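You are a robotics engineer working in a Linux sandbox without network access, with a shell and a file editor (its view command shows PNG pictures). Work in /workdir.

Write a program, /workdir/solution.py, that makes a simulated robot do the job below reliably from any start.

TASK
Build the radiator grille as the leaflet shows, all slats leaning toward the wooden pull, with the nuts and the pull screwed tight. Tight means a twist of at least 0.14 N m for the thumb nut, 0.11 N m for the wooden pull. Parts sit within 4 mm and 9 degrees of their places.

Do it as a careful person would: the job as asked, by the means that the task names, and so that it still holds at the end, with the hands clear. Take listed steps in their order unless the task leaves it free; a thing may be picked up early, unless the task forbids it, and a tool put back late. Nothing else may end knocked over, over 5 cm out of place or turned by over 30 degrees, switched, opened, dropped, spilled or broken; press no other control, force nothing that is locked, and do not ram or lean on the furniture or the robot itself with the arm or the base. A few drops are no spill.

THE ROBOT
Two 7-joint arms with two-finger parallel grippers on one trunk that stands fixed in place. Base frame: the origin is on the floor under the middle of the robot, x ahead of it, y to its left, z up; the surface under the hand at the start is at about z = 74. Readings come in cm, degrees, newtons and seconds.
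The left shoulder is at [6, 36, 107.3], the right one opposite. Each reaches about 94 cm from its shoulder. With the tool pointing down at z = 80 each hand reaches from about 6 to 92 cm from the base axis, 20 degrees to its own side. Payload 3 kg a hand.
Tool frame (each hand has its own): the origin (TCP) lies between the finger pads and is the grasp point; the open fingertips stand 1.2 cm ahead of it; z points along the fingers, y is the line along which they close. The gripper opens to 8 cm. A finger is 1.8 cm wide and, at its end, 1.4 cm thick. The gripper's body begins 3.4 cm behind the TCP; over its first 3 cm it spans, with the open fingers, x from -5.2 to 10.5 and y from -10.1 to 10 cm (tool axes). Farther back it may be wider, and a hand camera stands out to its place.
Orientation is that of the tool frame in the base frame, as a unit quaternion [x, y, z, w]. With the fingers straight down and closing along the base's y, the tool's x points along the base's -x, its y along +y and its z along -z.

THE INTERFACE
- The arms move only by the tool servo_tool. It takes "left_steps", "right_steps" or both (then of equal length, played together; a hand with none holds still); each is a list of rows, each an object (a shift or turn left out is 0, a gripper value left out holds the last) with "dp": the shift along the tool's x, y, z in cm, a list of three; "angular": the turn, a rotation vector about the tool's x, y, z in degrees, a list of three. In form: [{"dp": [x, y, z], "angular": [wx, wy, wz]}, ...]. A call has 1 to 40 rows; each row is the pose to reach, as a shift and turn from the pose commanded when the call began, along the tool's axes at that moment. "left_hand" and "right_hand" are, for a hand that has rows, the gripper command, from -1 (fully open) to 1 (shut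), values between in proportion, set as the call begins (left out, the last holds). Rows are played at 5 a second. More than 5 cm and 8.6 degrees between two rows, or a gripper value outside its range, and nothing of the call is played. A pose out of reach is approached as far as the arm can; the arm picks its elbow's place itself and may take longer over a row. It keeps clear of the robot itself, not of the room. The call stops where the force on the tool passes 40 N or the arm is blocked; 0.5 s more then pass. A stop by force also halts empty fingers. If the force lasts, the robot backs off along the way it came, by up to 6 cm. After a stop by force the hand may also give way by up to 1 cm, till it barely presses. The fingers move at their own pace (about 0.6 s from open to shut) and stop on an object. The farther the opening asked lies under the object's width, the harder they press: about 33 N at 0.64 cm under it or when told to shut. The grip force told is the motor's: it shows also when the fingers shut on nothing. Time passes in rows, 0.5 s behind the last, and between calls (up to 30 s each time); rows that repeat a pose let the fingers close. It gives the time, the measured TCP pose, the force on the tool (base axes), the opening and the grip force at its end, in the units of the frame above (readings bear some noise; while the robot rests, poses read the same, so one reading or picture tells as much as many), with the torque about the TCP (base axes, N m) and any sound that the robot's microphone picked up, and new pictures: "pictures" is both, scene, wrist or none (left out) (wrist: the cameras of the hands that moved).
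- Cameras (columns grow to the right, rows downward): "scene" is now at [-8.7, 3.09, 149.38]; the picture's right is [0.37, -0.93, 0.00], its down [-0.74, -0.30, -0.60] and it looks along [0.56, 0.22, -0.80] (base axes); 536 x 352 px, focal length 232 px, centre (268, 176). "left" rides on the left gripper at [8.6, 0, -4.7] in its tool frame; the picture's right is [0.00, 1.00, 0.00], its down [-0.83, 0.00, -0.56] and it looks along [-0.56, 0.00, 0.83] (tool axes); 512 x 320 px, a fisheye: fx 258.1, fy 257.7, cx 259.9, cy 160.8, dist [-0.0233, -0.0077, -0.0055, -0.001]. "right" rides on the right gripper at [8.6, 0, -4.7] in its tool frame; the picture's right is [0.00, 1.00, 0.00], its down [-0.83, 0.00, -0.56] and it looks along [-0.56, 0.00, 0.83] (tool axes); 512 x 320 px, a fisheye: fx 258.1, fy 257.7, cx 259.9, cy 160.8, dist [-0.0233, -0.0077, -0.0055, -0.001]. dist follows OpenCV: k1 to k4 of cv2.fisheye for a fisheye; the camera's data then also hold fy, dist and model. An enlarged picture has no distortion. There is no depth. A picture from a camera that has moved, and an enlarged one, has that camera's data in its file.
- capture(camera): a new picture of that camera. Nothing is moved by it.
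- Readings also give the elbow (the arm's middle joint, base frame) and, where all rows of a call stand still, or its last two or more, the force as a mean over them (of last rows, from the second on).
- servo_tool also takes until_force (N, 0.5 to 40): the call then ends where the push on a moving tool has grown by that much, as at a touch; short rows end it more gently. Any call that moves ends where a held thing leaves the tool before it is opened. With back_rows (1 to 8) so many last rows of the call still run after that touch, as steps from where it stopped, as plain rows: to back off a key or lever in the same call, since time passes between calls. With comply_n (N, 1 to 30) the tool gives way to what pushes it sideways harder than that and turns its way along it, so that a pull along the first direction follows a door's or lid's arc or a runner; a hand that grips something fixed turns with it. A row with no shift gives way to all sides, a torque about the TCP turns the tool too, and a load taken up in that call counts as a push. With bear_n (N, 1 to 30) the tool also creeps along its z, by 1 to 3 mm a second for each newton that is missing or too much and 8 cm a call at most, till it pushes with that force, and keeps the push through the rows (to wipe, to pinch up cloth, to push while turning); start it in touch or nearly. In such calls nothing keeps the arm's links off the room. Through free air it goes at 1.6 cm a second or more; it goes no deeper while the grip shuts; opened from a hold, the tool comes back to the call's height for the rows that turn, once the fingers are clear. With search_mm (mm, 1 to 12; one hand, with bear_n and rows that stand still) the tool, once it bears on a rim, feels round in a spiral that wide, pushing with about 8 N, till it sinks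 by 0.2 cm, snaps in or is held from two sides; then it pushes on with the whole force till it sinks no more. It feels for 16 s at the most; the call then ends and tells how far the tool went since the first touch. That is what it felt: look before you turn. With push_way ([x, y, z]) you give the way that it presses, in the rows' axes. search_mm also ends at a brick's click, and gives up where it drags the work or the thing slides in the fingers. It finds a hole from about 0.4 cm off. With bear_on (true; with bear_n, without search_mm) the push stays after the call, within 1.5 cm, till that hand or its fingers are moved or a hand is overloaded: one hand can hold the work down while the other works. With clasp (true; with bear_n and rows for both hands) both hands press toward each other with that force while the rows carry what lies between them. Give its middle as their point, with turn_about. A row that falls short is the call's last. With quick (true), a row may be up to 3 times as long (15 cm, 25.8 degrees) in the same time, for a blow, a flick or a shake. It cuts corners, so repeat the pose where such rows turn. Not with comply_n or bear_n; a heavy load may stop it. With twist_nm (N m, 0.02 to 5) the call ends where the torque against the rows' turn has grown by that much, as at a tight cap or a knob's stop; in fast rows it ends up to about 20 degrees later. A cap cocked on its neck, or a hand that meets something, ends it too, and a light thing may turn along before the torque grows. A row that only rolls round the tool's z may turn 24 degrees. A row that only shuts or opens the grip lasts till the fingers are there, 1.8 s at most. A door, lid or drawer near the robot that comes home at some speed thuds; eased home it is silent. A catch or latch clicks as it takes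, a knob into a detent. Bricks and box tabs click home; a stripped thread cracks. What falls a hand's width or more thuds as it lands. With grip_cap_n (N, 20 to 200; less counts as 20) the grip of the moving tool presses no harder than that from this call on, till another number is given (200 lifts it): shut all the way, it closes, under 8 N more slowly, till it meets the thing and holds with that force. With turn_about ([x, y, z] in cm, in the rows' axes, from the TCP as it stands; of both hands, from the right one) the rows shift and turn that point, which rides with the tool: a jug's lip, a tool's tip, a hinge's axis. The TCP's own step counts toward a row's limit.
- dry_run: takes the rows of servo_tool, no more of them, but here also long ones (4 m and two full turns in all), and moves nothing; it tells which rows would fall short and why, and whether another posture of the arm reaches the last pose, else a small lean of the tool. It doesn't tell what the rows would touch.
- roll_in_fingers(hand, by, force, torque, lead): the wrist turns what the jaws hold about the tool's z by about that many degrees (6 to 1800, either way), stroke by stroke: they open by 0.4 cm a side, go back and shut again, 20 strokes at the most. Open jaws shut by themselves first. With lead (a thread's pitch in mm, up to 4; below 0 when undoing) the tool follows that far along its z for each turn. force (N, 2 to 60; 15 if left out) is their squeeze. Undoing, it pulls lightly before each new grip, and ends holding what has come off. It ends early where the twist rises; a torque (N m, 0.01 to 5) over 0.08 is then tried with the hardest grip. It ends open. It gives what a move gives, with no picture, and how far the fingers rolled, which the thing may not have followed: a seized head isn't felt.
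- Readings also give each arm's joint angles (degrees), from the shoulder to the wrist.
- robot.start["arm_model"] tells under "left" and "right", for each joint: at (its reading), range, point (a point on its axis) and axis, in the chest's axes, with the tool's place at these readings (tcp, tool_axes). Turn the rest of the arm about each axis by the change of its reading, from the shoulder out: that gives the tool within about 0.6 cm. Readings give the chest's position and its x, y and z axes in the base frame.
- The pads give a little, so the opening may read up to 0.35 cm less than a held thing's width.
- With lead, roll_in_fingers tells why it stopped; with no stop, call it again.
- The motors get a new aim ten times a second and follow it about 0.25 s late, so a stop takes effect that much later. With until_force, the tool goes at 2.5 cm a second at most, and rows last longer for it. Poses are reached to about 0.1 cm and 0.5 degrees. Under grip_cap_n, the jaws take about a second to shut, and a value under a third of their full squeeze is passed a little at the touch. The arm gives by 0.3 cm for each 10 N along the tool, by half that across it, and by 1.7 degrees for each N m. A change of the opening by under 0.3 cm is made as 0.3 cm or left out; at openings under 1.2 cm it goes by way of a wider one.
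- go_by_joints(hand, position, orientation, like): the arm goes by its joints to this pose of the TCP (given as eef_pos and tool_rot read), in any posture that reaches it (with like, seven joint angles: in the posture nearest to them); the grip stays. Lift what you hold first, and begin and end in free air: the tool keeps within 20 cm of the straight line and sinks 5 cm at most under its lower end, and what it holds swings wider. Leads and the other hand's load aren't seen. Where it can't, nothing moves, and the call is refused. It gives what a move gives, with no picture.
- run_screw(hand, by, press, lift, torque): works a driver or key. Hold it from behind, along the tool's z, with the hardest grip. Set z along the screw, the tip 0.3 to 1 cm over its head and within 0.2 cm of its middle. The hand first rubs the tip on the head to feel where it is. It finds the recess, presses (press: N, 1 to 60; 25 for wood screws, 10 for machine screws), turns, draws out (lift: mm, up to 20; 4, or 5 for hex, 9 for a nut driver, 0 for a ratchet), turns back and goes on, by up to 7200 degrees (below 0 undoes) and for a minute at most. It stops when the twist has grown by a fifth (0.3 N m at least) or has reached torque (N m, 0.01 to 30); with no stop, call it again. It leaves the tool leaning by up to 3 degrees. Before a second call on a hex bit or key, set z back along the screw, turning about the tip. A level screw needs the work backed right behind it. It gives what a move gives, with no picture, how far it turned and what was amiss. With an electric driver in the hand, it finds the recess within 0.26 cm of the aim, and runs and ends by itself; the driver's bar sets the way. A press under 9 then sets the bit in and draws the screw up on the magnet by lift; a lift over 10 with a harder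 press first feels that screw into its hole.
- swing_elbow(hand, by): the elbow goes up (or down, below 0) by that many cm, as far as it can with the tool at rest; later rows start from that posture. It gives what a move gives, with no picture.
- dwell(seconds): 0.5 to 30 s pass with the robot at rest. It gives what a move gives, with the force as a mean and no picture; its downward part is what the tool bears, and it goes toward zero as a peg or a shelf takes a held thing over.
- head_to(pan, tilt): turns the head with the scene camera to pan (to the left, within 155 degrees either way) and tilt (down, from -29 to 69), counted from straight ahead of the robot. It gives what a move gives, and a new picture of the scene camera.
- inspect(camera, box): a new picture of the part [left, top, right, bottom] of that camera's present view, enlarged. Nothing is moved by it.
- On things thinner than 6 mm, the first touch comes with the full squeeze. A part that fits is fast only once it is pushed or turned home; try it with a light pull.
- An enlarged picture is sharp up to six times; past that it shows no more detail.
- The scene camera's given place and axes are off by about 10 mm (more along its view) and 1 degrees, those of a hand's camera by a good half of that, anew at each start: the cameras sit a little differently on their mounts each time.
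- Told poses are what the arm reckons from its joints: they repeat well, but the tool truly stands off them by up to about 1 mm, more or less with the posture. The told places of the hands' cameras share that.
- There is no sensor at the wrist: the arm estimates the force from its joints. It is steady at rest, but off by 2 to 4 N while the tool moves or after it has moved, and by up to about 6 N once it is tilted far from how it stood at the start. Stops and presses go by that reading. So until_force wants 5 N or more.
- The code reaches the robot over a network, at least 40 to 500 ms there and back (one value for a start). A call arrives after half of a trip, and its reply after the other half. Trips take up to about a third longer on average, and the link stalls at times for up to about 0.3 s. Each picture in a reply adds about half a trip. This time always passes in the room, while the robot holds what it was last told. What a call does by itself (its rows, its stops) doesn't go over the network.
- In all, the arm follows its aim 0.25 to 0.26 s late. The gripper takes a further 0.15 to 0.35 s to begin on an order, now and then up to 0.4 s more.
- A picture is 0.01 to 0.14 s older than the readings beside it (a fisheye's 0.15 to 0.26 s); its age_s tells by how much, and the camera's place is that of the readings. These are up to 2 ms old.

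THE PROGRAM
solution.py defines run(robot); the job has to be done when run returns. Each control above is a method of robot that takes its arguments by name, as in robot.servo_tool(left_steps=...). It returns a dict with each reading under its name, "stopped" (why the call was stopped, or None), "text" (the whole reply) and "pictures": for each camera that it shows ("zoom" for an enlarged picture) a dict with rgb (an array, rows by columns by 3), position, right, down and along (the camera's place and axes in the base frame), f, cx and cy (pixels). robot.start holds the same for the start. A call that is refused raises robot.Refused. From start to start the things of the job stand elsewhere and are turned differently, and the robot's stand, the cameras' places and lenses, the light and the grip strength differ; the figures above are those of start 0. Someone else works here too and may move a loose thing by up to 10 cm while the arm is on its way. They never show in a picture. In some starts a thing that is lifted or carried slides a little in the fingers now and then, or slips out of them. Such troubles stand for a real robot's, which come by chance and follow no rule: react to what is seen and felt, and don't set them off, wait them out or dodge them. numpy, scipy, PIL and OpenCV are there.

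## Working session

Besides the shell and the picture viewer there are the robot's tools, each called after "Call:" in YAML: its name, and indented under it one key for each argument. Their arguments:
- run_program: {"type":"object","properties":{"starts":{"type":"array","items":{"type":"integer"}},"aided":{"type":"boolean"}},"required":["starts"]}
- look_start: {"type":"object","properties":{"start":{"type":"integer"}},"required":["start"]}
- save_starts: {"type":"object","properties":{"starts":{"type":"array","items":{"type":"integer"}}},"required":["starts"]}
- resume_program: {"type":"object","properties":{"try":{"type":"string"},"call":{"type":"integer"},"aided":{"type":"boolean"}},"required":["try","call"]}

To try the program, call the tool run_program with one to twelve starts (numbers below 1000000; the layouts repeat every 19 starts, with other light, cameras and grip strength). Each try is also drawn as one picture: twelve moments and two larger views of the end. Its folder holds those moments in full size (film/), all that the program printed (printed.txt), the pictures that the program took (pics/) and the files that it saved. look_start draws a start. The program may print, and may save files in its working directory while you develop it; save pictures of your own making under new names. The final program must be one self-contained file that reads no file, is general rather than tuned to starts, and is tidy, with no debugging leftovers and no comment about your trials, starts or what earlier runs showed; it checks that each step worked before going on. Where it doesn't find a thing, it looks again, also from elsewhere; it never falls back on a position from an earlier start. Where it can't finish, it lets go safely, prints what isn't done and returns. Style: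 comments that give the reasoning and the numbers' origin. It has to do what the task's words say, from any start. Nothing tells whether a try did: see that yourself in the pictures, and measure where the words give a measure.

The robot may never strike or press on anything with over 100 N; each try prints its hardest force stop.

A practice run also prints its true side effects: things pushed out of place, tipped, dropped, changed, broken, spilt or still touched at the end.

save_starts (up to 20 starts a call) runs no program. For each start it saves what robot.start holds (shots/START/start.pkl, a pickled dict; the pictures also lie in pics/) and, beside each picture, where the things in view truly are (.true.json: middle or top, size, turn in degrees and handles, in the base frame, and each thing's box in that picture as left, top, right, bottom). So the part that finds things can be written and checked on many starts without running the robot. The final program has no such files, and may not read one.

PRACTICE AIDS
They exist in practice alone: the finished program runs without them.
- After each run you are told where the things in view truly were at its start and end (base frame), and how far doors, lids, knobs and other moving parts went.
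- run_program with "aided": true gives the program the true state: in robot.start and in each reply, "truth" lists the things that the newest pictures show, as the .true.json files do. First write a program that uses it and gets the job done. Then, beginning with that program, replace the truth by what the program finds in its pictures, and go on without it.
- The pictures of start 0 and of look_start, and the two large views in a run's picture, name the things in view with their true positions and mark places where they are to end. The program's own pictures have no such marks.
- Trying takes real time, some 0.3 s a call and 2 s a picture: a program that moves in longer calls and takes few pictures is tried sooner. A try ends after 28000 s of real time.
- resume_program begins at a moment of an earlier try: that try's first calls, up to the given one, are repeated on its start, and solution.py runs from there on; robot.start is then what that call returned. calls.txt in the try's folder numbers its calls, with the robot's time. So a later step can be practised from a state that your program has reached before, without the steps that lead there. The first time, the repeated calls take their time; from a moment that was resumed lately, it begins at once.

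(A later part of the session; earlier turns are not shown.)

```bash
cd /workdir; sed -n 330,830p solution.py
```

```text
    shape.block((-length, length), (-width, width), (0, floor))
    for y in (-width, width):
        shape.outline([(x, y, z) for x, z in profile], 0.6)
    for x, z in profile:
        if z in (0, top):
            shape.line((x, -width, z), (x, width, z), 0.45)
    bar_holes(shape, top)
    return shape


def strip_shape():
    shape = Shape()
    length, width = BAR_HALF_LENGTH, BAR_HALF_WIDTH - 0.01
    shape.block((-length, length), (-width, width), (0, STRIP_HEIGHT))
    for z in (0, STRIP_HEIGHT):
        for side in (-1, 1):
            shape.line((-length, side * width, z), (length, side * width, z), 0.6)
            shape.line((side * length, -width, z), (side * length, width, z), 0.25)
    bar_holes(shape, STRIP_HEIGHT)
    return shape


def slat_shape():
    shape = Shape()
    length, half, top, bevel = SLAT_HALF_LENGTH, SLAT_HALF_THICKNESS, SLAT_HEIGHT, 0.1
    section = [(half, bevel), (half, top - bevel), (half - bevel, top), (bevel - half, top),
               (-half, top - bevel), (-half, bevel), (bevel - half, 0), (half - bevel, 0)]
    shape.solid([(x, y, z) for x in (-length, length) for y, z in section])
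    for side in (-1, 1):
        for z in (bevel / 2, top - bevel / 2):  # a bevel is half lit, so the edge shows about its middle
            shape.line((-length, side * half, z), (length, side * half, z), 0.5)
        for z in (0, top):
            shape.line((side * length, bevel - half, z), (side * length, half - bevel, z), 0.07)
        for y in (-half, half):
            shape.line((side * length, y, bevel), (side * length, y, top - bevel), 0.3)
    return shape


def nut_shape():
    shape = Shape()
    shape.lathe((0, 0, 0), [(NUT_RADIUS, 0.1), (NUT_RADIUS, NUT_HEIGHT - 0.1)], 0.15)
    shape.lathe((0, 0, 0), [(1.0, 0), (1.0, NUT_HEIGHT)], 2.0)  # both rims are bevelled by a millimetre
    for face, rim in (0, 0.1), (NUT_HEIGHT, NUT_HEIGHT - 0.1):
        shape.circle((0, 0, face), 0.3, 24)
        shape.circle((0, 0, rim), NUT_RADIUS, 40)
    return shape


def pull_shape():
    shape = Shape()
    shape.lathe((0, 0, 0), PULL_PROFILE, 0.15)
    for radius, z in (PULL_PROFILE[0], *PULL_PROFILE[4:]):
        shape.circle((0, 0, z), radius, 32)
    shape.circle((0, 0, 0), 0.3, 10)
    return shape


def leaflet_shape():
    """An A3 sheet that leans back over a flat base; its origin is the middle of its foot, x points behind it."""
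    shape = Shape()
    shape.block((0, 0.5), (-21, 21), (0, 29.7))
    shape.outline([(0, -21, 0), (0, 21, 0), (0, 21, 29.7), (0, -21, 29.7)], 1.0)
    return shape


def stand_shape():
    shape = Shape()
    shape.box((-9.3, 9.3), (-0.7, 0.7), (0, 0.4))
    for end in (-1, 1):
        shape.box((end * 9.3, end * 10.7), (-4.2, 4.2), (0, STRIP_REST))
    return shape


def rack_shape():
    shape = Shape()
    shape.block((-5, 5), (-16.5, 16.5), (0, SLAT_REST))
    grooves = (np.arange(SLOTS) - SLOTS // 2) * RACK_PITCH
    for ys in zip([-16.5, *(grooves + 0.36)], [*(grooves - 0.36), 16.5]):
        shape.box((-5, 5), ys, (0, 1.4))
    return shape


SHAPES = {"frame": frame_shape(), "rail": rail_shape(), "strip": strip_shape(), "slat": slat_shape(),
          "nut": nut_shape(), "pull": pull_shape(), "leaflet": leaflet_shape(),
          "stand": stand_shape(), "rack": rack_shape()}


def part(name, pose):
    return Thing(name, SHAPES[name], pose)


# ----------------------------------------------------------------------------------------------
# Pictures, and fitting shapes to their edges
# ----------------------------------------------------------------------------------------------

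class Mount:
    """How a camera truly sits against its told place. It is learnt from the pictures of each run."""

    def __init__(self, shift_cm, turn_degrees):
        self.pose = self.anchor = Pose()
        self.spread = np.r_[shift_cm * np.array([1, 1, 2.5]), [np.radians(turn_degrees)] * 3]  # more along its view
        self.bench_tint = None  # the bench top's colour in this camera, which carries its colour cast

    def step(self, step):
        self.pose = self.pose.stepped(step)


class View:
    """A picture with its camera's data; blockers are the robot's own parts that stand in it."""

    def __init__(self, picture, mount, blockers=()):
        self.rgb = picture["rgb"].astype(np.float32)
        axes = np.column_stack([picture["right"], picture["down"], picture["along"]])
        self.told = Pose(picture["position"], Rotation.from_matrix(axes).as_matrix())
        self.focal = np.array([picture["f"], picture.get("fy", picture["f"])])
        self.centre = np.array([picture["cx"], picture["cy"]])
        self.fisheye = picture.get("dist")
        self.mount, self.blockers = mount, list(blockers)

    @property
    def pose(self):
        return self.told @ self.mount.pose

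    def project(self, points):
        """Pixel places (column, row); points behind the camera come out far off the picture."""
        local = self.pose.local(points)
        across, depth = local[..., :2], local[..., 2:]
        if self.fisheye is None:
            plane = across / np.maximum(depth, 1e-3)
        else:
            radius = np.linalg.norm(across, axis=-1, keepdims=True) + 1e-9
            angle = np.minimum(np.arctan2(radius, depth), 1.3)
            bend = 1 + sum(k * angle ** (2 * n + 2) for n, k in enumerate(self.fisheye))
            plane = across / radius * angle * bend
        return plane * self.focal + self.centre - PIXEL_CENTRE

    def holds(self, pixels, margin=3):
        size = np.array(self.rgb.shape[1::-1])
        inside = ((pixels >= margin) & (pixels <= size - 1 - margin)).all(-1)
        if self.fisheye is not None:  # the lens's image circle ends about 57 degrees off its axis
            inside &= np.linalg.norm((pixels - self.centre) / self.focal, axis=-1) < 0.94
        return inside

    def clear_of(self, points, things=()):
        """Which points are hidden neither by the robot nor by the given things."""
        clear, eye = np.ones(len(points), bool), self.pose.p
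        for thing in [*things, *self.blockers]:
            if clear.any():
                clear[clear] = ~thing.hides(points[clear], eye)
        return clear

    def sees(self, points, things=()):
        seen = self.holds(self.project(points))
        seen[seen] = self.clear_of(points[seen], things)
        return seen

    def colours(self, pixels):
        """Colours at an array (rows, columns, 2) of pixel places."""
        return cv2.remap(self.rgb, pixels.astype(np.float32), None, cv2.INTER_LINEAR,
                         borderMode=cv2.BORDER_REPLICATE)


class Edges:
    """The samples of a thing's edges that one view can see; with whole, all those that face its camera."""

    def __init__(self, view, thing, others, whole=False):
        shape, pose = thing.shape, thing.pose
        to_eye = pose.local(view.pose.p) - shape.points
        facing = np.einsum("nfk,nk->nf", shape.faces, to_eye)
        keep = facing[:, 0] * facing[:, 1] <= 0
        keep &= np.abs((unit(to_eye) * shape.tangents).sum(1)) < 0.97  # edges seen end on have no direction
        points = pose.at(shape.points[keep])
        keep[keep] = ~thing.hides(points, view.pose.p) if whole else view.sees(points, [thing, *others])
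        self.view, self.thing = view, thing
        self.points, self.tangents = shape.points[keep], shape.tangents[keep]

    def in_picture(self):
        """Pixel places, the edges' normals there, and how far a sample crosses its edge per cm of shift."""
        points = self.thing.pose.at(self.points)
        pixels = self.view.project(points)
        slopes = np.stack([(self.view.project(points + 1e-3 * axis) - pixels) / 1e-3 for axis in (X, Y, Z)], -1)
        along = unit(np.einsum("nij,nj->ni", slopes, self.tangents @ self.thing.pose.R.T))
        normals = np.c_[-along[:, 1], along[:, 0]]
        return pixels, normals, np.einsum("ni,nij->nj", normals, slopes)

    def contrast(self, pixels, normals, offsets):
        """Edge strength along each normal, relative to the local brightness, so that shade doesn't matter."""
        along = np.c_[normals[:, 1], -normals[:, 0]]
        steps = np.r_[offsets[0] - 1, offsets[0] - 0.5, offsets, offsets[-1] + 0.5, offsets[-1] + 1]
        places = pixels[:, None] + steps[None, :, None] * normals[:, None]
        colours = sum(self.view.colours(places + k * along[:, None]) for k in (-2, -1, 0, 1, 2)) / 5
        change = colours[:, 4:] + colours[:, 3:-1] - colours[:, 1:-3] - colours[:, :-4]
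        level = uniform_filter1d(colours.mean(2), 13, axis=1)[:, 2:-2]
        return np.linalg.norm(change, axis=2) / (level + 15)

    def measure(self, reach_cm):
        """For each sample: pixels from the model's edge to the picture's, its weight, and in_picture's slopes."""
        pixels, normals, slopes = self.in_picture()
        reach = np.maximum(reach_cm * np.linalg.norm(slopes, axis=1), 2.0)
        half = min(np.ceil(reach.max()), 60)
        offsets = np.arange(-half, half + 0.25, 0.5)
        strength = self.contrast(pixels, normals, offsets)
        peak = np.zeros_like(strength)
        middle = strength[:, 1:-1]
        peak[:, 1:-1] = middle * ((middle >= strength[:, :-2]) & (middle > strength[:, 2:]))
        nearness = np.clip(1 - (offsets / reach[:, None]) ** 2, 0, None)
        best = (peak / (peak + 0.5) * nearness).argmax(1).clip(1, len(offsets) - 2)
        rows = np.arange(len(best))
        before, top, after = (strength[rows, best + k] for k in (-1, 0, 1))
        gap = offsets[best] + 0.25 * (before - after) / np.minimum(before - 2 * top + after, -1e-6)
        found = peak[rows, best] * (nearness[rows, best] > 0)
        return np.where(found > 0, gap, 0), np.clip((found - EDGE_FAINT) / EDGE_CLEAR, 0, 1), slopes


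PIXEL_CENTRE = 0.5   # the cameras' cx and cy count from a pixel's corner, arrays from its middle
EDGE_FAINT = 0.08    # edge strength that grain alone reaches
EDGE_CLEAR = 0.25    # this much more, and an edge counts in full

# How far a fit may move a thing along and about three axes (cm, radians); 0 keeps that freedom fixed.
FIXED = np.zeros(6)
ON_TABLE = np.array([3, 3, 0, 0, 0, 0.3])
FREE = np.array([3, 3, 3, 0.3, 0.3, 0.3])
# How far from the model's edges (cm) a fit looks for the picture's, round by round.
FINE = (0.35, 0.25, 0.15, 0.1, 0.1)
ROUGH = (0.8, 0.6, 0.4, 0.3, 0.2, 0.15, 0.1)
WIDE = (2.0, 1.5, 1.2, *ROUGH)


class Group:
    """Things that a fit moves as one, along and about the axes of a pivot (or the base's, at the first thing).

    Riders are moved along, but their edges don't count.
    """

    def __init__(self, things, spread, pivot=None, riders=()):
        self.things, self.spread = things, spread
        self.pose = self.anchor = pivot or Pose(things[0].pose.p)
        self.places = {thing: self.pose.inverse() @ thing.pose for thing in [*things, *riders]}

    def step(self, step):
        self.pose = self.pose.stepped(step)
        for thing, place in self.places.items():
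            thing.pose = self.pose @ place

    def put(self, pose):
        self.pose = self.anchor = pose
        self.step(np.zeros(6))


def fit(views, groups, others=(), mounts=(), reaches=FINE, unseen=0.0):
    """Moves groups of things, and camera mounts, till the shapes' edges lie on those in the pictures.

    Each round looks for edges within one of the reaches and solves a robust least-squares problem.
    Returns, for each group, the share of its visible edge samples that have an edge where they should
    (or unseen, where next to nothing of it is in view).
    """
    movers = [*groups, *mounts]
    things = list(dict.fromkeys([*(thing for group in groups for thing in group.things), *others]))
    prior = 1 / np.maximum(np.concatenate([mover.spread for mover in movers]), 1e-7) ** 2
    for round_, reach in enumerate(reaches):
        if round_ % 3 == 0:  # what hides what changes little from round to round
            all_edges = [(k, Edges(view, thing, [other for other in things if other is not thing]))
                         for view in views for k, group in enumerate(groups) for thing in group.things]
        rows, gaps, weights, scales, owners = [], [], [], [], []
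        for k, edges in all_edges:
            if len(edges.points) < 3:
                continue
            gap, weight, slopes = edges.measure(reach)
            row, view, points = np.zeros((len(gap), len(prior))), edges.view, edges.thing.pose.at(edges.points)
            for mover, axes, sign in ((groups[k], groups[k].pose, 1), (view.mount, view.pose, -1)):
                if mover in movers:
                    own, column = slopes @ axes.R, 6 * movers.index(mover)
                    row[:, column:column + 6] = sign * np.c_[own, np.cross(axes.local(points), own)]
            # Gaps are judged in cm at the thing, but never finer than the pixels allow.
            per_cm = np.maximum(np.linalg.norm(slopes, axis=1), 1e-6)
            sigma = np.hypot(0.02 * per_cm, 0.4)
            rows.append(row / sigma[:, None])
            gaps.append(gap / sigma)
            weights.append(weight)
            scales.append(np.maximum(reach * per_cm / 4, 0.6) / sigma)
            owners.append(np.full(len(gap), k))
        if not rows:
            return [unseen] * len(groups)
        rows, gaps, weights, scales, owners = map(np.concatenate, (rows, gaps, weights, scales, owners))
        moved = np.concatenate([mover.anchor.step_to(mover.pose) for mover in movers])
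        step = np.zeros(len(prior))
        for widen in (3, 2, 1, 1, 1):
            # Neighbouring samples share their errors, so about ten of them count as one against the prior.
            w = 0.1 * weights / (1 + ((gaps - rows @ step) / (scales * widen)) ** 2) ** 2
            step = np.linalg.solve(rows.T @ (rows * w[:, None]) + np.diag(prior), rows.T @ (w * gaps) - prior * moved)
        for k, mover in enumerate(movers):
            mover.step(step[6 * k:6 * k + 6])
    hit = (weights > 0.2) * (np.abs(gaps - rows @ step) < 2.2)
    return [hit[owners == k].mean() if (owners == k).sum() >= 12 else unseen for k in range(len(groups))]


def best_fit(views, thing, guesses, spread, others, pivot=None):
    """Fits a thing from several guesses, the likeliest first, and leaves it at the best. Returns its share.

    From one guess alone, a fit may settle with one of the shape's edges on another of the thing's.
    """
    results = []
    for guess in guesses:
        thing.pose = guess
        share, = fit(views, [Group([thing], spread, pivot)], others, reaches=ROUGH)
        results.append((-share - (0 if results else 0.02), share, thing.pose))
        if share > 0.97:
            break
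    _, share, thing.pose = least(results)
    return share


def align(views, sightings, group):
    """First guess of a camera's mount: it has to bring each view's own sighting of a thing to one true place."""
    mount, thing = views[0].mount, group.things[0]
    corners = np.vstack(thing.shape.corners)[::16]
    wanted = [view.project(pose.at(corners)) for view, pose in zip(views, sightings)]
    spread = np.r_[mount.spread, group.spread]

    def misses(scaled):
        mount.pose, group.pose = mount.anchor, group.anchor
        mount.step((scaled * spread)[:6])
        group.step((scaled * spread)[6:])
        shown = [view.project(thing.pose.at(corners)) - pixels for view, pixels in zip(views, wanted)]
        return np.r_[np.ravel(shown) / 3, scaled]

    misses(least_squares(misses, np.zeros(12), loss="soft_l1").x)


# ----------------------------------------------------------------------------------------------
# Finding things
# ----------------------------------------------------------------------------------------------

def tint(colours):
    """Log brightness, redness and yellowness. The last two hardly change with light and shade."""
    red, green, blue = np.moveaxis(np.log(colours + 4), -1, 0)
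    return np.stack([(red + green + blue) / 3, red - green, green - blue], -1)


def around(point, reach):
    return point[:2] - reach, point[:2] + reach


class Map:
    """Pictures from one place, laid out on a level plane: what lies in that plane shows in its true size."""

    def __init__(self, views, height, area, cell=0.25):
        (x0, y0), (x1, y1) = area
        self.cell, self.corner, self.eye = cell, np.array([x0, y0, height]), views[0].pose.p
        xs, ys = np.meshgrid(np.arange(x0, x1, self.cell), np.arange(y0, y1, self.cell))
        self.points = np.dstack([xs, ys, np.full(xs.shape, height)])
        colours, self.seen = np.zeros(self.points.shape, np.float32), np.zeros(xs.shape, bool)
        for view in sorted(views, key=lambda view: view.focal[0]):  # the sharpest view goes on top
            pixels = view.project(self.points)
            inside = view.holds(pixels)
            colours[inside] = view.colours(pixels)[inside]
            self.seen |= inside
        coarse = self.points[::4, ::4]
        blocked = ~views[0].clear_of(coarse.reshape(-1, 3)).reshape(coarse.shape[:2])
        self.seen &= ~np.kron(blocked, np.ones((4, 4), bool))[:xs.shape[0], :xs.shape[1]]
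        self.colours = cv2.GaussianBlur(colours, (0, 0), 0.6)
        self.tint = tint(self.colours)
        mount = views[0].mount
        if mount.bench_tint is None:  # in a camera's first, wide look, the bench is the commonest colour
            tints = self.tint[self.seen][::7]
            cells, counts = np.unique((tints[:, 1:] * 10).round(), axis=0, return_counts=True)
            near = np.abs(tints[:, 1:] * 10 - cells[counts.argmax()]).max(1) < 1
            mount.bench_tint = np.median(tints[near], axis=0)
        self.tint = (self.tint - mount.bench_tint).astype(np.float32) * self.seen[..., None]
        self.bare = self.seen & (np.abs(self.tint[..., 1]) < 0.14) & (np.abs(self.tint[..., 2]) < 0.35)

    def cells(self, points):
        """Column and row at which points in space show."""
        points = np.asarray(points, float)
        stretch = (self.eye[2] - self.corner[2]) / np.maximum(self.eye[2] - points[..., 2:], 1.0)
        return (self.eye + (points - self.eye) * stretch - self.corner)[..., :2] / self.cell

    def cover(self, things, margin=0.0):
        """The cells in which these things show."""
        mask = np.zeros(self.seen.shape, np.uint8)
        for thing in things:
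            for corners in thing.shape.corners:
                hull = cv2.convexHull((self.cells(thing.pose.at(corners)) * 16).clip(-1e6, 1e6).astype(np.int32))
                cv2.fillConvexPoly(mask, hull, 1, shift=4)
        brush = np.ones((2 * round(abs(margin) / self.cell) + 1,) * 2)
        return (cv2.dilate if margin > 0 else cv2.erode)(mask, brush) > 0

    def like(self, name):
        """How well each cell's colour suits a kind of part, from 0 to 1."""
        low, high = np.array(TINTS[name], np.float32).T
        return (1 - np.maximum(low - self.tint, self.tint - high).max(2) / 0.1).clip(0, 1) * self.seen

    def rectangles(self, length, width, like, around, count):
        """The best places (score, x, y, yaw) for a rectangle with edges, like inside it and around round it."""
        cell = self.cell
        half = np.array([length, width]) / 2 / cell
        box = tuple(max(1, 2 * round(h - 0.5) + 1) for h in half)
        ring = tuple(size + 8 for size in box)
        layers = np.dstack([self.tint * (1, 2, 1), like, around, self.seen]).astype(np.float32)
        used = np.argwhere(like > 0.5)[:, ::-1]
        found = []
        for yaw in np.arange(0, 180, 180 if length == width else min(15, 70 / length)) if len(used) else ():
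            R = turn(Z, -yaw)[:2, :2]
            low, high = (used @ R.T).min(0) - 8, (used @ R.T).max(0) + 8
            size = tuple((high - low).astype(int))
            shades, rest = (cv2.warpAffine(layers[..., k:k + 3], np.c_[R, -low], size) for k in (0, 3))
            inside = cv2.blur(rest[..., 0], box)
            score = inside * (cv2.blur(rest[..., 1], ring) * np.prod(ring) - cv2.blur(rest[..., 1], box) * np.prod(box))
            score /= np.prod(ring) - np.prod(box)
            whole = cv2.erode(rest[..., 2], np.ones((3, 3)))
            for axis, weight in ((0, 0.5), (1, 1.0)):  # the ends, then the long sides
                slope = cv2.Sobel(shades, -1, 1 - axis, axis)
                edge = np.minimum(np.sqrt(cv2.transform(slope * slope, np.ones((1, 3)))) / 1.6, 1) * whole
                edge = cv2.blur(edge, (box[0], 1) if axis else (1, box[1]))
                shift = max(1, round(half[axis]))
                one, other = np.roll(edge, shift, 1 - axis), np.roll(edge, -shift, 1 - axis)
                score += inside * weight * (np.minimum(one, other) * 0.7 + np.maximum(one, other) * 0.3)
            peaks = np.argwhere((score >= cv2.dilate(score, np.ones((5, box[0] // 2 | 1)))) & (inside > 0.45))
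            for row, column in peaks[np.argsort(-score[tuple(peaks.T)])[:count]]:
                found.append((score[row, column], *(self.corner[:2] + (low + (column, row)) @ R * cell), yaw))
        best = []
        for place in sorted(found, reverse=True):
            offsets = [flat(x, y, 0, yaw).local((*place[1:3], 0)) for _, x, y, yaw in best]
            if all(abs(u) > length / 2 or abs(v) > max(width / 2, 1) for u, v, _ in offsets) and len(best) < count:
                best.append(place)
        return best


# Ranges of (brightness, redness, yellowness) against the bench top, as sampled from pictures of the kit.
TINTS = {"frame": [(-3, 3), (0.6, 2.0), (0.3, 2.0)], "strip": [(-3, 3), (0.54, 2.0), (0.25, 2.0)],
         "rail": [(-3, 3), (0.3, 0.6), (0.0, 0.55)], "slat": [(-3, 3), (0.13, 0.42), (-0.2, 0.45)],
         "nut": [(-3, 3), (0.3, 0.75), (0.45, 2.0)], "pull": [(-3, 0.1), (0.36, 1.5), (-0.2, 0.45)],
         "leaflet": [(0, 3), (0.22, 0.5), (-0.4, 0.03)]}

# How the parts are laid out: the length and width of what shows from above, that face's height over the
# bench, and the part's pose against the middle of its footprint.
LYING_PULL = Pose((-PULL_HEIGHT / 2, 0, PULL_PROFILE[0][0]), turn(Y, 90 - PULL_SLOPE))
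RESTS = {
    "frame": (29.4, 11.0, FRAME_BED, Pose()),  # its window
    "rail": (35, 2.2, RAIL_HEIGHT, Pose()),
    "strip": (35, 2.2, STRIP_REST + STRIP_HEIGHT, Pose((0, 0, STRIP_REST))),
    "slat": (17, 0.5, SLAT_REST + SLAT_HEIGHT, Pose((0, 0, SLAT_REST))),
    "nut": (2.0, 2.0, 0.8, Pose()),
    "pull": (4.7, 2.4, 1.25, LYING_PULL),
}
# What the outline from above leaves open, as shifts and turns to try: a rail's slots repeat, and rail
# and pull each have a front and a back.
DOUBTS = {"rail": [(shift, twist) for shift in (0, -SLOT_PITCH, SLOT_PITCH) for twist in (0, 180)],
          "pull": [(0, twist) for twist in (0, -20, 20, 180, 160, 200)]}
SURE = 0.45  # true sightings score above this, false ones below


def sightings(name, views, area, known, count):
    """Looks for parts of one kind in what the known things leave unexplained.

    Returns up to count things, the surest first; sureness is the share of a thing's edges that
    show times the share of its outline that has its colour.
    """
    length, width, height, resting = RESTS[name]
    plan, found = Map(views, TABLE + height, area), []
    hidden = plan.cover(known, 0.25) | ~plan.seen
    like, free = np.where(hidden, 0.3, plan.like(name)), plan.bare | hidden
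    inside, outside, spread, reaches = like, free, ON_TABLE, ROUGH
    if name == "frame":  # it is sought before the camera's true place is known, so it may seem to be off the table
        inside, outside, spread, reaches = plan.bare * cv2.dilate(like, np.ones((61, 61))), like, FREE, WIDE
    for _, x, y, yaw in plan.rectangles(length, width, inside, outside, count + 2 + count // 3):
        trials = []
        for shift, twist in DOUBTS.get(name, [(0, 0)]):
            thing = part(name, flat(x, y, TABLE, yaw + twist).moved(shift) @ resting)
            share, = fit(views, [Group([thing], spread)], known, reaches=reaches)
            outline = plan.cover([thing], -0.25)
            shown = outline & ~hidden
            ring = plan.cover([thing], 1.0) & ~plan.cover([thing], 0.5)
            if shown.sum() >= 8:
                thing.sureness = share * like[shown].mean() * (free[ring].mean() if length < 10 else 1)
                thing.sureness *= min(1, 2.5 * shown.sum() / outline.sum())  # a mere sliver proves little
                trials.append(thing)
        found += sorted(trials, key=lambda thing: -thing.sureness)[:1]
    kept = []
    for thing in sorted(found, key=lambda thing: -thing.sureness):
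        if thing.sureness > SURE and not any(overlap(thing, other) for other in kept):
            kept.append(thing)
    return kept[:count]


def overlap(a, b):
    """Whether two sightings claim the same room: the middle line of one runs through the other."""
    low, high = b.shape.bounds
    return box_distance(b.pose.local(a.spine), low, high).min() < 0.3


def find_leaflets(views):
    """Large sheets of paper that stand on the bench. The foot of each is its long side toward the robot."""
    plan = Map(views, TABLE, ((45, -90), (115, 80)))
    paper = cv2.morphologyEx((plan.like("leaflet") > 0.5).astype(np.uint8), cv2.MORPH_CLOSE, np.ones((3, 3)))
    _, labels, stats, _ = cv2.connectedComponentsWithStats(cv2.morphologyEx(paper, cv2.MORPH_OPEN, np.ones((4, 4))))
    leaflets = []
    for label in np.flatnonzero(stats[:, cv2.CC_STAT_AREA] * plan.cell ** 2 > 80)[1:]:
        hull = cv2.convexHull(plan.points[labels == label][:, :2].astype(np.float32), clockwise=True)
        corners = cv2.approxPolyDP(hull, 0.8, True)[:, 0]
        sides = np.roll(corners, -1, 0) - corners
```

```bash
cd /workdir; sed -n 830,1165p solution.py
```

```text
        sides = np.roll(corners, -1, 0) - corners
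        k = (sides[:, 1] - np.abs(sides[:, 0])).argmax()
        # If only a part of the foot shows, it is the part nearer the middle of the view.
        along = unit(sides[k])
        ends = sorted([corners[k] + 21 * along, corners[k] + sides[k] - 21 * along], key=lambda end: -abs(end[1] - 15))
        foot = flat(*ends[0], TABLE, heading(along) - 90)
        leaflets.append(part("leaflet", foot.turned(Y, LEAFLET_LEAN)))
        fit(views, [Group(leaflets[-1:], np.array([1, 1, 0, 0, 0.03, 0.05]), foot)], reaches=ROUGH)
    return leaflets


def bench_edges(views, area):
    """Where the bench top ends toward the robot (x) and on the left (y)."""
    plan = Map(views, TABLE, area)
    top = cv2.morphologyEx(plan.bare.astype(np.uint8), cv2.MORPH_OPEN, np.ones((5, 5)))
    _, labels, stats, _ = cv2.connectedComponentsWithStats(top)
    wide = np.flatnonzero(stats[:, cv2.CC_STAT_AREA] * plan.cell ** 2 > 200)[1:]
    top = np.isin(labels, wide)
    fronts = [row[on, 0].min() for row, on in zip(plan.points, top) if on.sum() > 40]
    lefts = [column[on, 1].max() for column, on in zip(plan.points.swapaxes(0, 1), top.T) if on.sum() > 40]
    return np.median(fronts), np.percentile(lefts, 80)


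# ----------------------------------------------------------------------------------------------
# Finding a part that has fallen, and may lie any way up on anything
# ----------------------------------------------------------------------------------------------

BARS = ("rail", "strip", "slat")
HEAP = 7.5  # no fallen part reaches higher over the bench
# True sightings of a fallen part score above this, false ones below. Straight edges are everywhere.
FOUND = {"rail": 0.42, "strip": 0.42, "slat": 0.42, "nut": 0.3, "pull": 0.26}


class Clues:
    """One view laid out on the bench round a site, with the edges in it that no known thing accounts for."""

    WAYS = 12  # the directions that edges are sorted into

    def __init__(self, view, known, site, reach):
        self.view, self.plan = view, Map([view], TABLE + 2, around(site, reach), cell=0.1)
        plan = self.plan
        self.open = cv2.erode(plan.seen.astype(np.uint8), np.ones((7, 7))) > 0
        shades = np.log(cv2.GaussianBlur(plan.colours, (0, 0), 0.5) + 30)  # the 30 keeps grain in the dark down
        dx, dy = (cv2.Sobel(shades, -1, *order) / 8 for order in ((1, 0), (0, 1)))
        doubled = ((dx + 1j * dy) ** 2).sum(2)  # with its angle doubled, a gradient adds to its opposite
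        doubled = cv2.blur(doubled.real, (3, 3)) + 1j * cv2.blur(doubled.imag, (3, 3))
        strength, across = np.sqrt(np.abs(doubled)), np.angle(doubled) / 2
        rows, columns = np.indices(strength.shape, np.float32)
        edge = self.open & (strength > 0.035)
        for side in (-1, 1):
            edge &= strength >= cv2.remap(strength, columns + side * np.cos(across), rows + side * np.sin(across), 1)
        self.angle = (np.degrees(across) + 90) % 180
        drawn = np.zeros((self.WAYS, *edge.shape), np.uint8)
        for thing in known:
            edges = Edges(view, thing, [other for other in known if other is not thing])
            ends = [plan.cells(thing.pose.at(edges.points + step * edges.tangents)) for step in (-0.35, 0.35)]
            for a, b, way in zip(*ends, self.way_of(ends[1] - ends[0])):
                for k in (-1, 0, 1):
                    cv2.line(drawn[(way + k) % self.WAYS], a.round().astype(int), b.round().astype(int), 1, 3)
        ways = np.round(self.angle / 180 * self.WAYS).astype(int) % self.WAYS
        printed = plan.cover([thing for thing in known if thing.name == "leaflet"], 0.5)
        self.fresh = edge & (np.take_along_axis(drawn, ways[None], 0)[0] == 0) & ~printed
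        # What a model's edge earns in each cell, by its direction. An edge that is accounted for may be shared.
        self.worth = np.zeros(drawn.shape, np.float32)
        for way in range(self.WAYS):
            alike = np.abs(wrap(self.angle - way * 180 / self.WAYS, 180)) < 17
            for pixels, worth in (self.fresh, 1.0), (edge, 0.5):
                distance = cv2.distanceTransform((~(pixels & alike)).astype(np.uint8), cv2.DIST_L2, 3) * plan.cell
                self.worth[way] = np.maximum(self.worth[way], worth / (1 + (distance / 0.15) ** 2))
        self.worth[:, ~self.open] = 0.3

    def way_of(self, steps):
        return np.round(np.arctan2(steps[..., 1], steps[..., 0]) / np.pi * self.WAYS).astype(int) % self.WAYS

    def index(self, points):
        """Rows and columns for points in space; those beyond the map get its rim, which counts as unseen."""
        column, row = np.moveaxis(self.plan.cells(points).round().clip(0, np.array(self.open.shape[::-1]) - 1), -1, 0)
        return row.astype(int), column.astype(int)

    def support(self, points, tangents):
        """How well the picture bears out edges through these points."""
        way = self.way_of(self.plan.cells(points + 0.1 * tangents) - self.plan.cells(points))
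        return self.worth[(way, *self.index(points))]

    def lines(self, count):
        """The longest fresh straight edges, each as points along it in the map's plane."""
        points, angles = self.plan.points[self.fresh], self.angle[self.fresh]
        normals = np.array([turn(Z, angle)[:, 1] for angle in range(180)])
        offsets = (points - points.mean(0)) @ normals.T if len(points) else np.zeros((0, 180))
        alike = np.abs(wrap(angles[:, None] - np.arange(180), 180)) < 6
        for _ in range(count):
            votes = np.histogram2d(np.nonzero(alike)[1], offsets[alike], (np.arange(181), np.arange(-50, 50, 0.1)))[0]
            votes = uniform_filter1d(votes, 2)
            if votes.max() < 15:  # the votes of an edge 3 cm long
                break
            angle, place = np.unravel_index(votes.argmax(), votes.shape)
            on = alike[:, angle] & (np.abs(offsets[:, angle] + 50 - 0.1 * place) < 0.15)
            alike[on] = False
            middle = points[on].mean(0)
            along = np.linalg.svd(points[on] - middle, full_matrices=False)[2][0]
            yield middle + np.outer(np.percentile((points[on] - middle) @ along, np.linspace(12, 88, 8)), along)


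def bar_guesses(name, clues):
    """Poses for a bar such that one of its long edges is one of the fresh lines, and all views show the others."""
    low, high = SHAPES[name].bounds
    _, width, height = (high - low) / 2
    section = np.array([(width, height), (-width, height), (-width, -height), (width, -height)])
    guesses = []
    for clue in clues[:3]:
        eye = clue.plan.eye
        for line in clue.lines(12):
            # The line's two ends are somewhere on their rays; the bar is rolled about it by any angle.
            heights = np.array([(a, b) for a, b in product(np.arange(0, HEAP, 0.2), repeat=2)
                                if abs(a - b) < 0.4 * np.linalg.norm(line[0] - line[-1])]) + TABLE
            ends = eye + (line[[0, -1]] - eye) * ((eye[2] - heights) / (eye[2] - line[0, 2]))[..., None]
            along = unit(ends[:, 1] - ends[:, 0])
            shares = np.linalg.norm(line - line[0], axis=1) / np.linalg.norm(line[-1] - line[0])
            samples = ends[:, :1] + shares[:, None] * (ends[:, 1:] - ends[:, :1])
            worth = sum(other.support(samples, along[:, None]).mean(1) for other in clues)
            keep = np.argsort(-worth)[:40]
            samples, along = samples[keep], along[keep]
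            side = unit(np.cross(Z, along))
            level = np.stack([along, side, np.cross(along, side)], -1)
            options = []
            for roll, first in product(range(0, 180, 10), range(4)):
                R = level @ turn(X, roll)
                edges = samples[:, None] + ((section - section[first]) @ R[..., 1:].swapaxes(1, 2))[:, :, None]
                total, count = 0, 0
                for other in clues:
                    facing = ((other.plan.eye - edges[:, :, 4]) @ R[..., 1:] * section > 0).any(-1)
                    total += (other.support(edges, along[:, None, None]).mean(2) * facing).sum(1)
                    count += facing.sum(1)
                worth = total / count - (edges[..., 2].min((1, 2)) < TABLE - 0.3)
                k = worth.argmax()
                options.append((-worth[k], Pose(edges[k].mean((0, 1)), R[k])))
            guesses.append(least(options))
    # A rail shows which way up and round it lies only by its slots.
    turns = list(product((0, 180), repeat=2)) if name == "rail" else [(0, 0)]
    shifts = np.outer(np.arange(-0.9, 0.9, 0.01) * high[0], X)
    return [(pose.turned(X, a).turned(Z, b).moved(z=-height), shifts @ pose.R.T)
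            for _, pose in sorted(guesses, key=lambda guess: guess[0])[:16] for a, b in turns]


def round_guesses(name, clues):
    """Poses for a nut or the pull where all views show its colour and fresh edges."""
    ground = clues[0].plan.points[::4, ::4] * (1, 1, 0)
    points = ground + (TABLE + np.arange(0.7, HEAP, 0.4))[:, None, None, None] * Z
    worth = 0
    for clue in clues:
        colour, edges = (cv2.GaussianBlur(layer.astype(np.float32), (0, 0), spread / clue.plan.cell)
                         for layer, spread in ((clue.plan.like(name), 0.5), (clue.fresh, 0.9)))
        worth += np.where(clue.open, np.sqrt(colour * np.minimum(edges / 0.1, 1)), 0.25)[clue.index(points)]
    peaks = np.argwhere(worth >= maximum_filter(worth, 7))
    spots = points[tuple(peaks[np.argsort(-worth[tuple(peaks.T)])[:4]].T)]
    tips = [(0, 0), *product((30, 60), range(0, 360, 45)), *product([90], range(0, 180, 20))] if name == "nut" else [
        (0, 0), (180, 0), *product((55, 90 - PULL_SLOPE, 120), range(0, 360, 24))]
    shifts = np.array(list(product(np.arange(-1, 1.1, 0.2), repeat=3)))
    return [(flat(*spot, yaw).turned(Y, tip).moved(z=-SHAPES[name].bounds[1][2] / 2), shifts)
            for spot in spots for tip, yaw in tips]


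def squared(thing):
    """The nearest rotation at which a part lies plainly on a face; a bar may still slope along its length."""
    R = thing.pose.R
    if thing.name in BARS:
        return R @ turn(X, -wrap(np.degrees(np.arctan2(R[2, 1], R[2, 2])), 90))
    tip = np.degrees(np.arccos(R[2, 2].clip(-1, 1)))
    tip = min((0, 90 - PULL_SLOPE * (thing.name == "pull"), 180), key=lambda plain: abs(plain - tip))
    return turn(Z, heading(R[:, 2])) @ turn(Y, tip)


def settled(thing):
    """The pose in which a part comes to rest when it is let go like this just over the bench."""
    pose = Pose(thing.middle, squared(thing)).moved(*-thing.shape.middle)
    return pose.shifted((TABLE - pose.at(thing.shape.skin)[:, 2].min()) * Z)


def polish(views, thing, known):
    """Fits a fallen part closely, and returns its share."""
    centre = thing.shape.middle
    middle, R = thing.pose.at(centre), thing.pose.R
    rotations = [squared(thing), R, *(R @ turn(X, roll) for roll in (-15, 15) if thing.name in BARS)]
    guesses = [Pose(middle, R).moved(*-centre) for R in rotations]
    share = best_fit(views, thing, guesses, FREE / 2, known, Pose(middle))
    plain = Pose(thing.pose.at(centre), squared(thing)).moved(*-centre)
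    # Pictures tell the roll to about 10 degrees, and a part seldom leans by less.
    if plain.R[:, 2] @ thing.pose.R[:, 2] > np.cos(np.radians(14)):
        thing.pose, spread = plain, np.array([1, 1, 1, 0, 0.1 * (thing.name in BARS), 0.1])
        fit(views, [Group([thing], spread, flat(*plain.at(centre), plain.yaw))], known)
    over_bench = thing.skin[:, 2].min() - TABLE
    if abs(over_bench) < 0.3:  # the bench's height is known better than the pictures tell it
        thing.pose = thing.pose.shifted(-over_bench * Z)
    return share


def coincide(a, b):
    """Whether two things are of one kind and mostly in one place."""
    return a.name == b.name and np.median(box_distance(b.pose.local(a.spine), *b.shape.bounds)) < 0


def impossible(thing, known):
    """Whether a sighting is that of a known part, or runs through the bench or through known things."""
    depths = -np.min([other.distance(thing.spine) for other in known], 0)
    return (any(coincide(thing, other) for other in known)
            or thing.skin[:, 2].min() < TABLE - 0.5 or np.count_nonzero(depths > 0.35) > 2)


def patch_round(thing):
    """The middle and the reach of the patch of bench on which a part is sought."""
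    return np.r_[thing.middle[:2], TABLE + 2], 23 if thing.name in ("rail", "strip") else 17


def fallen(lost, views, known):
    """The surest sighting of a part that may or may not still be where it was."""
    name, (site, reach) = lost.name, patch_round(lost)
    clues = [Clues(view, known, site, reach + 5) for view in views]
    trials = [(-np.inf, part(name, lost.pose))]
    for pose, shifts in (bar_guesses if name in BARS else round_guesses)(name, clues):
        thing, worth = part(name, pose), 0
        for clue in clues:
            edges = Edges(clue.view, thing, [], whole=True)
            some = slice(None, None, len(edges.points) // 90 + 1)
            points, tangents = pose.at(edges.points[some]), edges.tangents[some] @ pose.R.T
            worth += clue.support(points + shifts[:, None], tangents).mean(1)
        worth -= 9 * (pose.at(np.vstack(thing.shape.corners))[:, 2].min() + shifts[:, 2] < TABLE - 0.4)
        trials.append((-worth.max(), part(name, pose.shifted(shifts[worth.argmax()]))))
    found, tried = [], [thing for thing in known if thing.name == name]
    for _, thing in sorted(trials, key=lambda trial: trial[0]):
        # Two trials in one place allow for a wrong guess at the way round.
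        if len(found) == 7 or sum(coincide(thing, other) for other in tried) > 1 + (name not in ("slat", "strip")):
            continue
        tried.append(part(name, thing.pose))
        share = polish(views, thing, known)
        all_edges = [Edges(view, thing, known) for view in views]
        worth = np.concatenate([[0], *(clue.support(thing.pose.at(edges.points), edges.tangents @ thing.pose.R.T)
                                       for clue, edges in zip(clues, all_edges))]).mean()
        shown = [clue.plan.cover([thing], -0.15) & clue.open for clue in clues]
        colour = np.concatenate([[0], *(clue.plan.like(name)[mask] for clue, mask in zip(clues, shown))]).mean()
        thing.sureness = share * worth * colour ** 0.5 * (not impossible(thing, known))
        found.append(thing)
    return max(found, key=lambda thing: thing.sureness)


# ----------------------------------------------------------------------------------------------
# Kinematics. The robot keeps its arms off itself but not off the room, so postures are chosen here.
# ----------------------------------------------------------------------------------------------

def spins(axis, degrees):
    """Rotation matrices about one axis for an array of angles."""
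    K, angles = np.cross(np.eye(3), axis), np.radians(degrees)[..., None, None]
    return np.eye(3) + np.sin(angles) * K + (1 - np.cos(angles)) * (K @ K)


def apply(R, v):
    return np.einsum("...ij,...j->...i", R, v)


def angle_about(axis, a, b):
    """The turn about an axis that carries a round to b."""
    return np.degrees(np.arctan2(np.cross(a, b) @ axis, (a * b).sum(-1) - (a @ axis) * (b @ axis)))


def two_turns(outer, inner, a, b, branch):
    """The turns about two axes at right angles that carry a to b; NaN where there are none."""
    on_outer, on_inner = b @ outer, a @ inner
    across = branch * np.sqrt((b * b).sum(-1) - on_outer ** 2 - on_inner ** 2)
    between = np.outer(on_outer, outer) + np.outer(on_inner, inner) + np.outer(across, np.cross(outer, inner))
    return angle_about(outer, between, b), angle_about(inner, a, between)


class Chain:
    """An arm's joints, from robot.start["arm_model"]."""

    # Balls that cover the hand, in the tool's axes: fingers, both ends of the body, camera, flange.
    HAND = np.array([(0, 3, -1.5, 3.5), (0, -3, -1.5, 3.5), (-1, 6.5, -7, 5), (-1, -6.5, -7, 5),
                     (8.6, 0, -5.5, 2.7), (0, 0, -13.5, 6.5)])
    RADII = np.r_[7, 7, 7, 7, 6.5, 6.5, 6.5, 6.5, 5, 5, 6, HAND[:, 3]]
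    ARM, ELBOW = slice(0, 11), slice(3, 8)  # which of the balls cover what

    def __init__(self, start, side):
        model, chest = start["arm_model"][side], np.array(start["chest position"])
        self.rest, self.limits = np.array(model["at"], float), np.array(model["range"], float)
        self.points, self.axes = model["point"] + chest, unit(np.array(model["axis"], float))
        self.tool = Pose(model["tcp"] + chest, Rotation.from_matrix(np.transpose(model["tool_axes"])).as_matrix())
        self.inward = -1 if side == "left" else 1
        self.roll_sense = np.sign(self.axes[6] @ self.tool.R[:, 2])  # the arms mirror each other

    def forward(self, joints):
        """For rows of joint angles: the tool's position and rotation, and the balls that cover the arm."""
        R, p, points, axes = np.tile(np.eye(3), (len(joints), 1, 1)), np.zeros((len(joints), 3)), [], []
        for point, axis, angles in zip(self.points, self.axes, (joints - self.rest).T):
            points.append(R @ point + p)
            axes.append(R @ axis)
            R = R @ spins(axis, angles)
            p = points[-1] - R @ point
        p, R = R @ self.tool.p + p, R @ self.tool.R
        shoulder, upper, elbow, wrist = points[1:5]
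        back = axes[4] * np.sign(((elbow - wrist) * axes[4]).sum(1, keepdims=True))
        bulge = wrist + 8 * self.inward * axes[5]  # the forearm passes the wrist on the robot's side
        balls = [shoulder + 6.5 * axes[1], shoulder - 6.5 * axes[1], (shoulder + upper) / 2, upper,
                 elbow + 6 * axes[3], elbow - 6 * axes[3], wrist + 36 * back, wrist + 25 * back, bulge + 12 * back,
                 bulge, wrist, *(p + R @ ball for ball in self.HAND[:, :3])]
        return p, R, np.stack(balls, 1)

    @np.errstate(invalid="ignore")
    def postures(self, pose, margin=5):
        """All postures for a pose. With the last joint sampled, the other six follow in closed form."""
        axes, shoulder, elbow, wrist = self.axes, self.points[0], self.points[3], self.points[4]
        grids = np.meshgrid(np.arange(*self.limits[6], 2.0), (-1, 1), (-1, 1), (-1, 1))
        last, bend, wrist_branch, shoulder_branch = (grid.ravel() for grid in grids)
        whole, undo = pose @ self.tool.inverse(), spins(axes[6], self.rest[6] - last)
        R = whole.R @ undo  # what the first six joints have to do together
        reach = whole.at(undo @ (wrist - self.points[6]) + self.points[6]) - shoulder
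        lower, upper = wrist - elbow, shoulder - elbow
        cosine = (lower @ lower + upper @ upper - (reach ** 2).sum(1)) / 2 / np.sqrt((lower @ lower) * (upper @ upper))
        q4 = angle_about(axes[3], lower, upper) + bend * np.degrees(np.arccos(cosine))
        q5, q6 = two_turns(axes[4], axes[5], -apply(R.transpose(0, 2, 1), reach), spins(axes[3], -q4) @ upper - lower,
                           wrist_branch)
        R = R @ spins(axes[5], -q6) @ spins(axes[4], -q5) @ spins(axes[3], -q4)
        q1, q2 = two_turns(axes[0], axes[1], axes[2], R @ axes[2], shoulder_branch)
        q3 = angle_about(axes[2], axes[3], spins(axes[1], -q2) @ spins(axes[0], -q1) @ R @ axes[3])
        middle = self.limits.mean(1)
        joints = wrap(np.c_[q1, q2, q3, q4, q5, q6, last - self.rest[6]] + self.rest - middle) + middle
        return joints[self.margins(joints).min(1) > margin]

    def margins(self, joints):
        return np.minimum(joints - self.limits[:, 0], self.limits[:, 1] - joints)


# ----------------------------------------------------------------------------------------------
# Moving the arms and taking pictures
# ----------------------------------------------------------------------------------------------

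class Trouble(Exception):
    """A step didn't work out; the message says what was seen or felt."""
```

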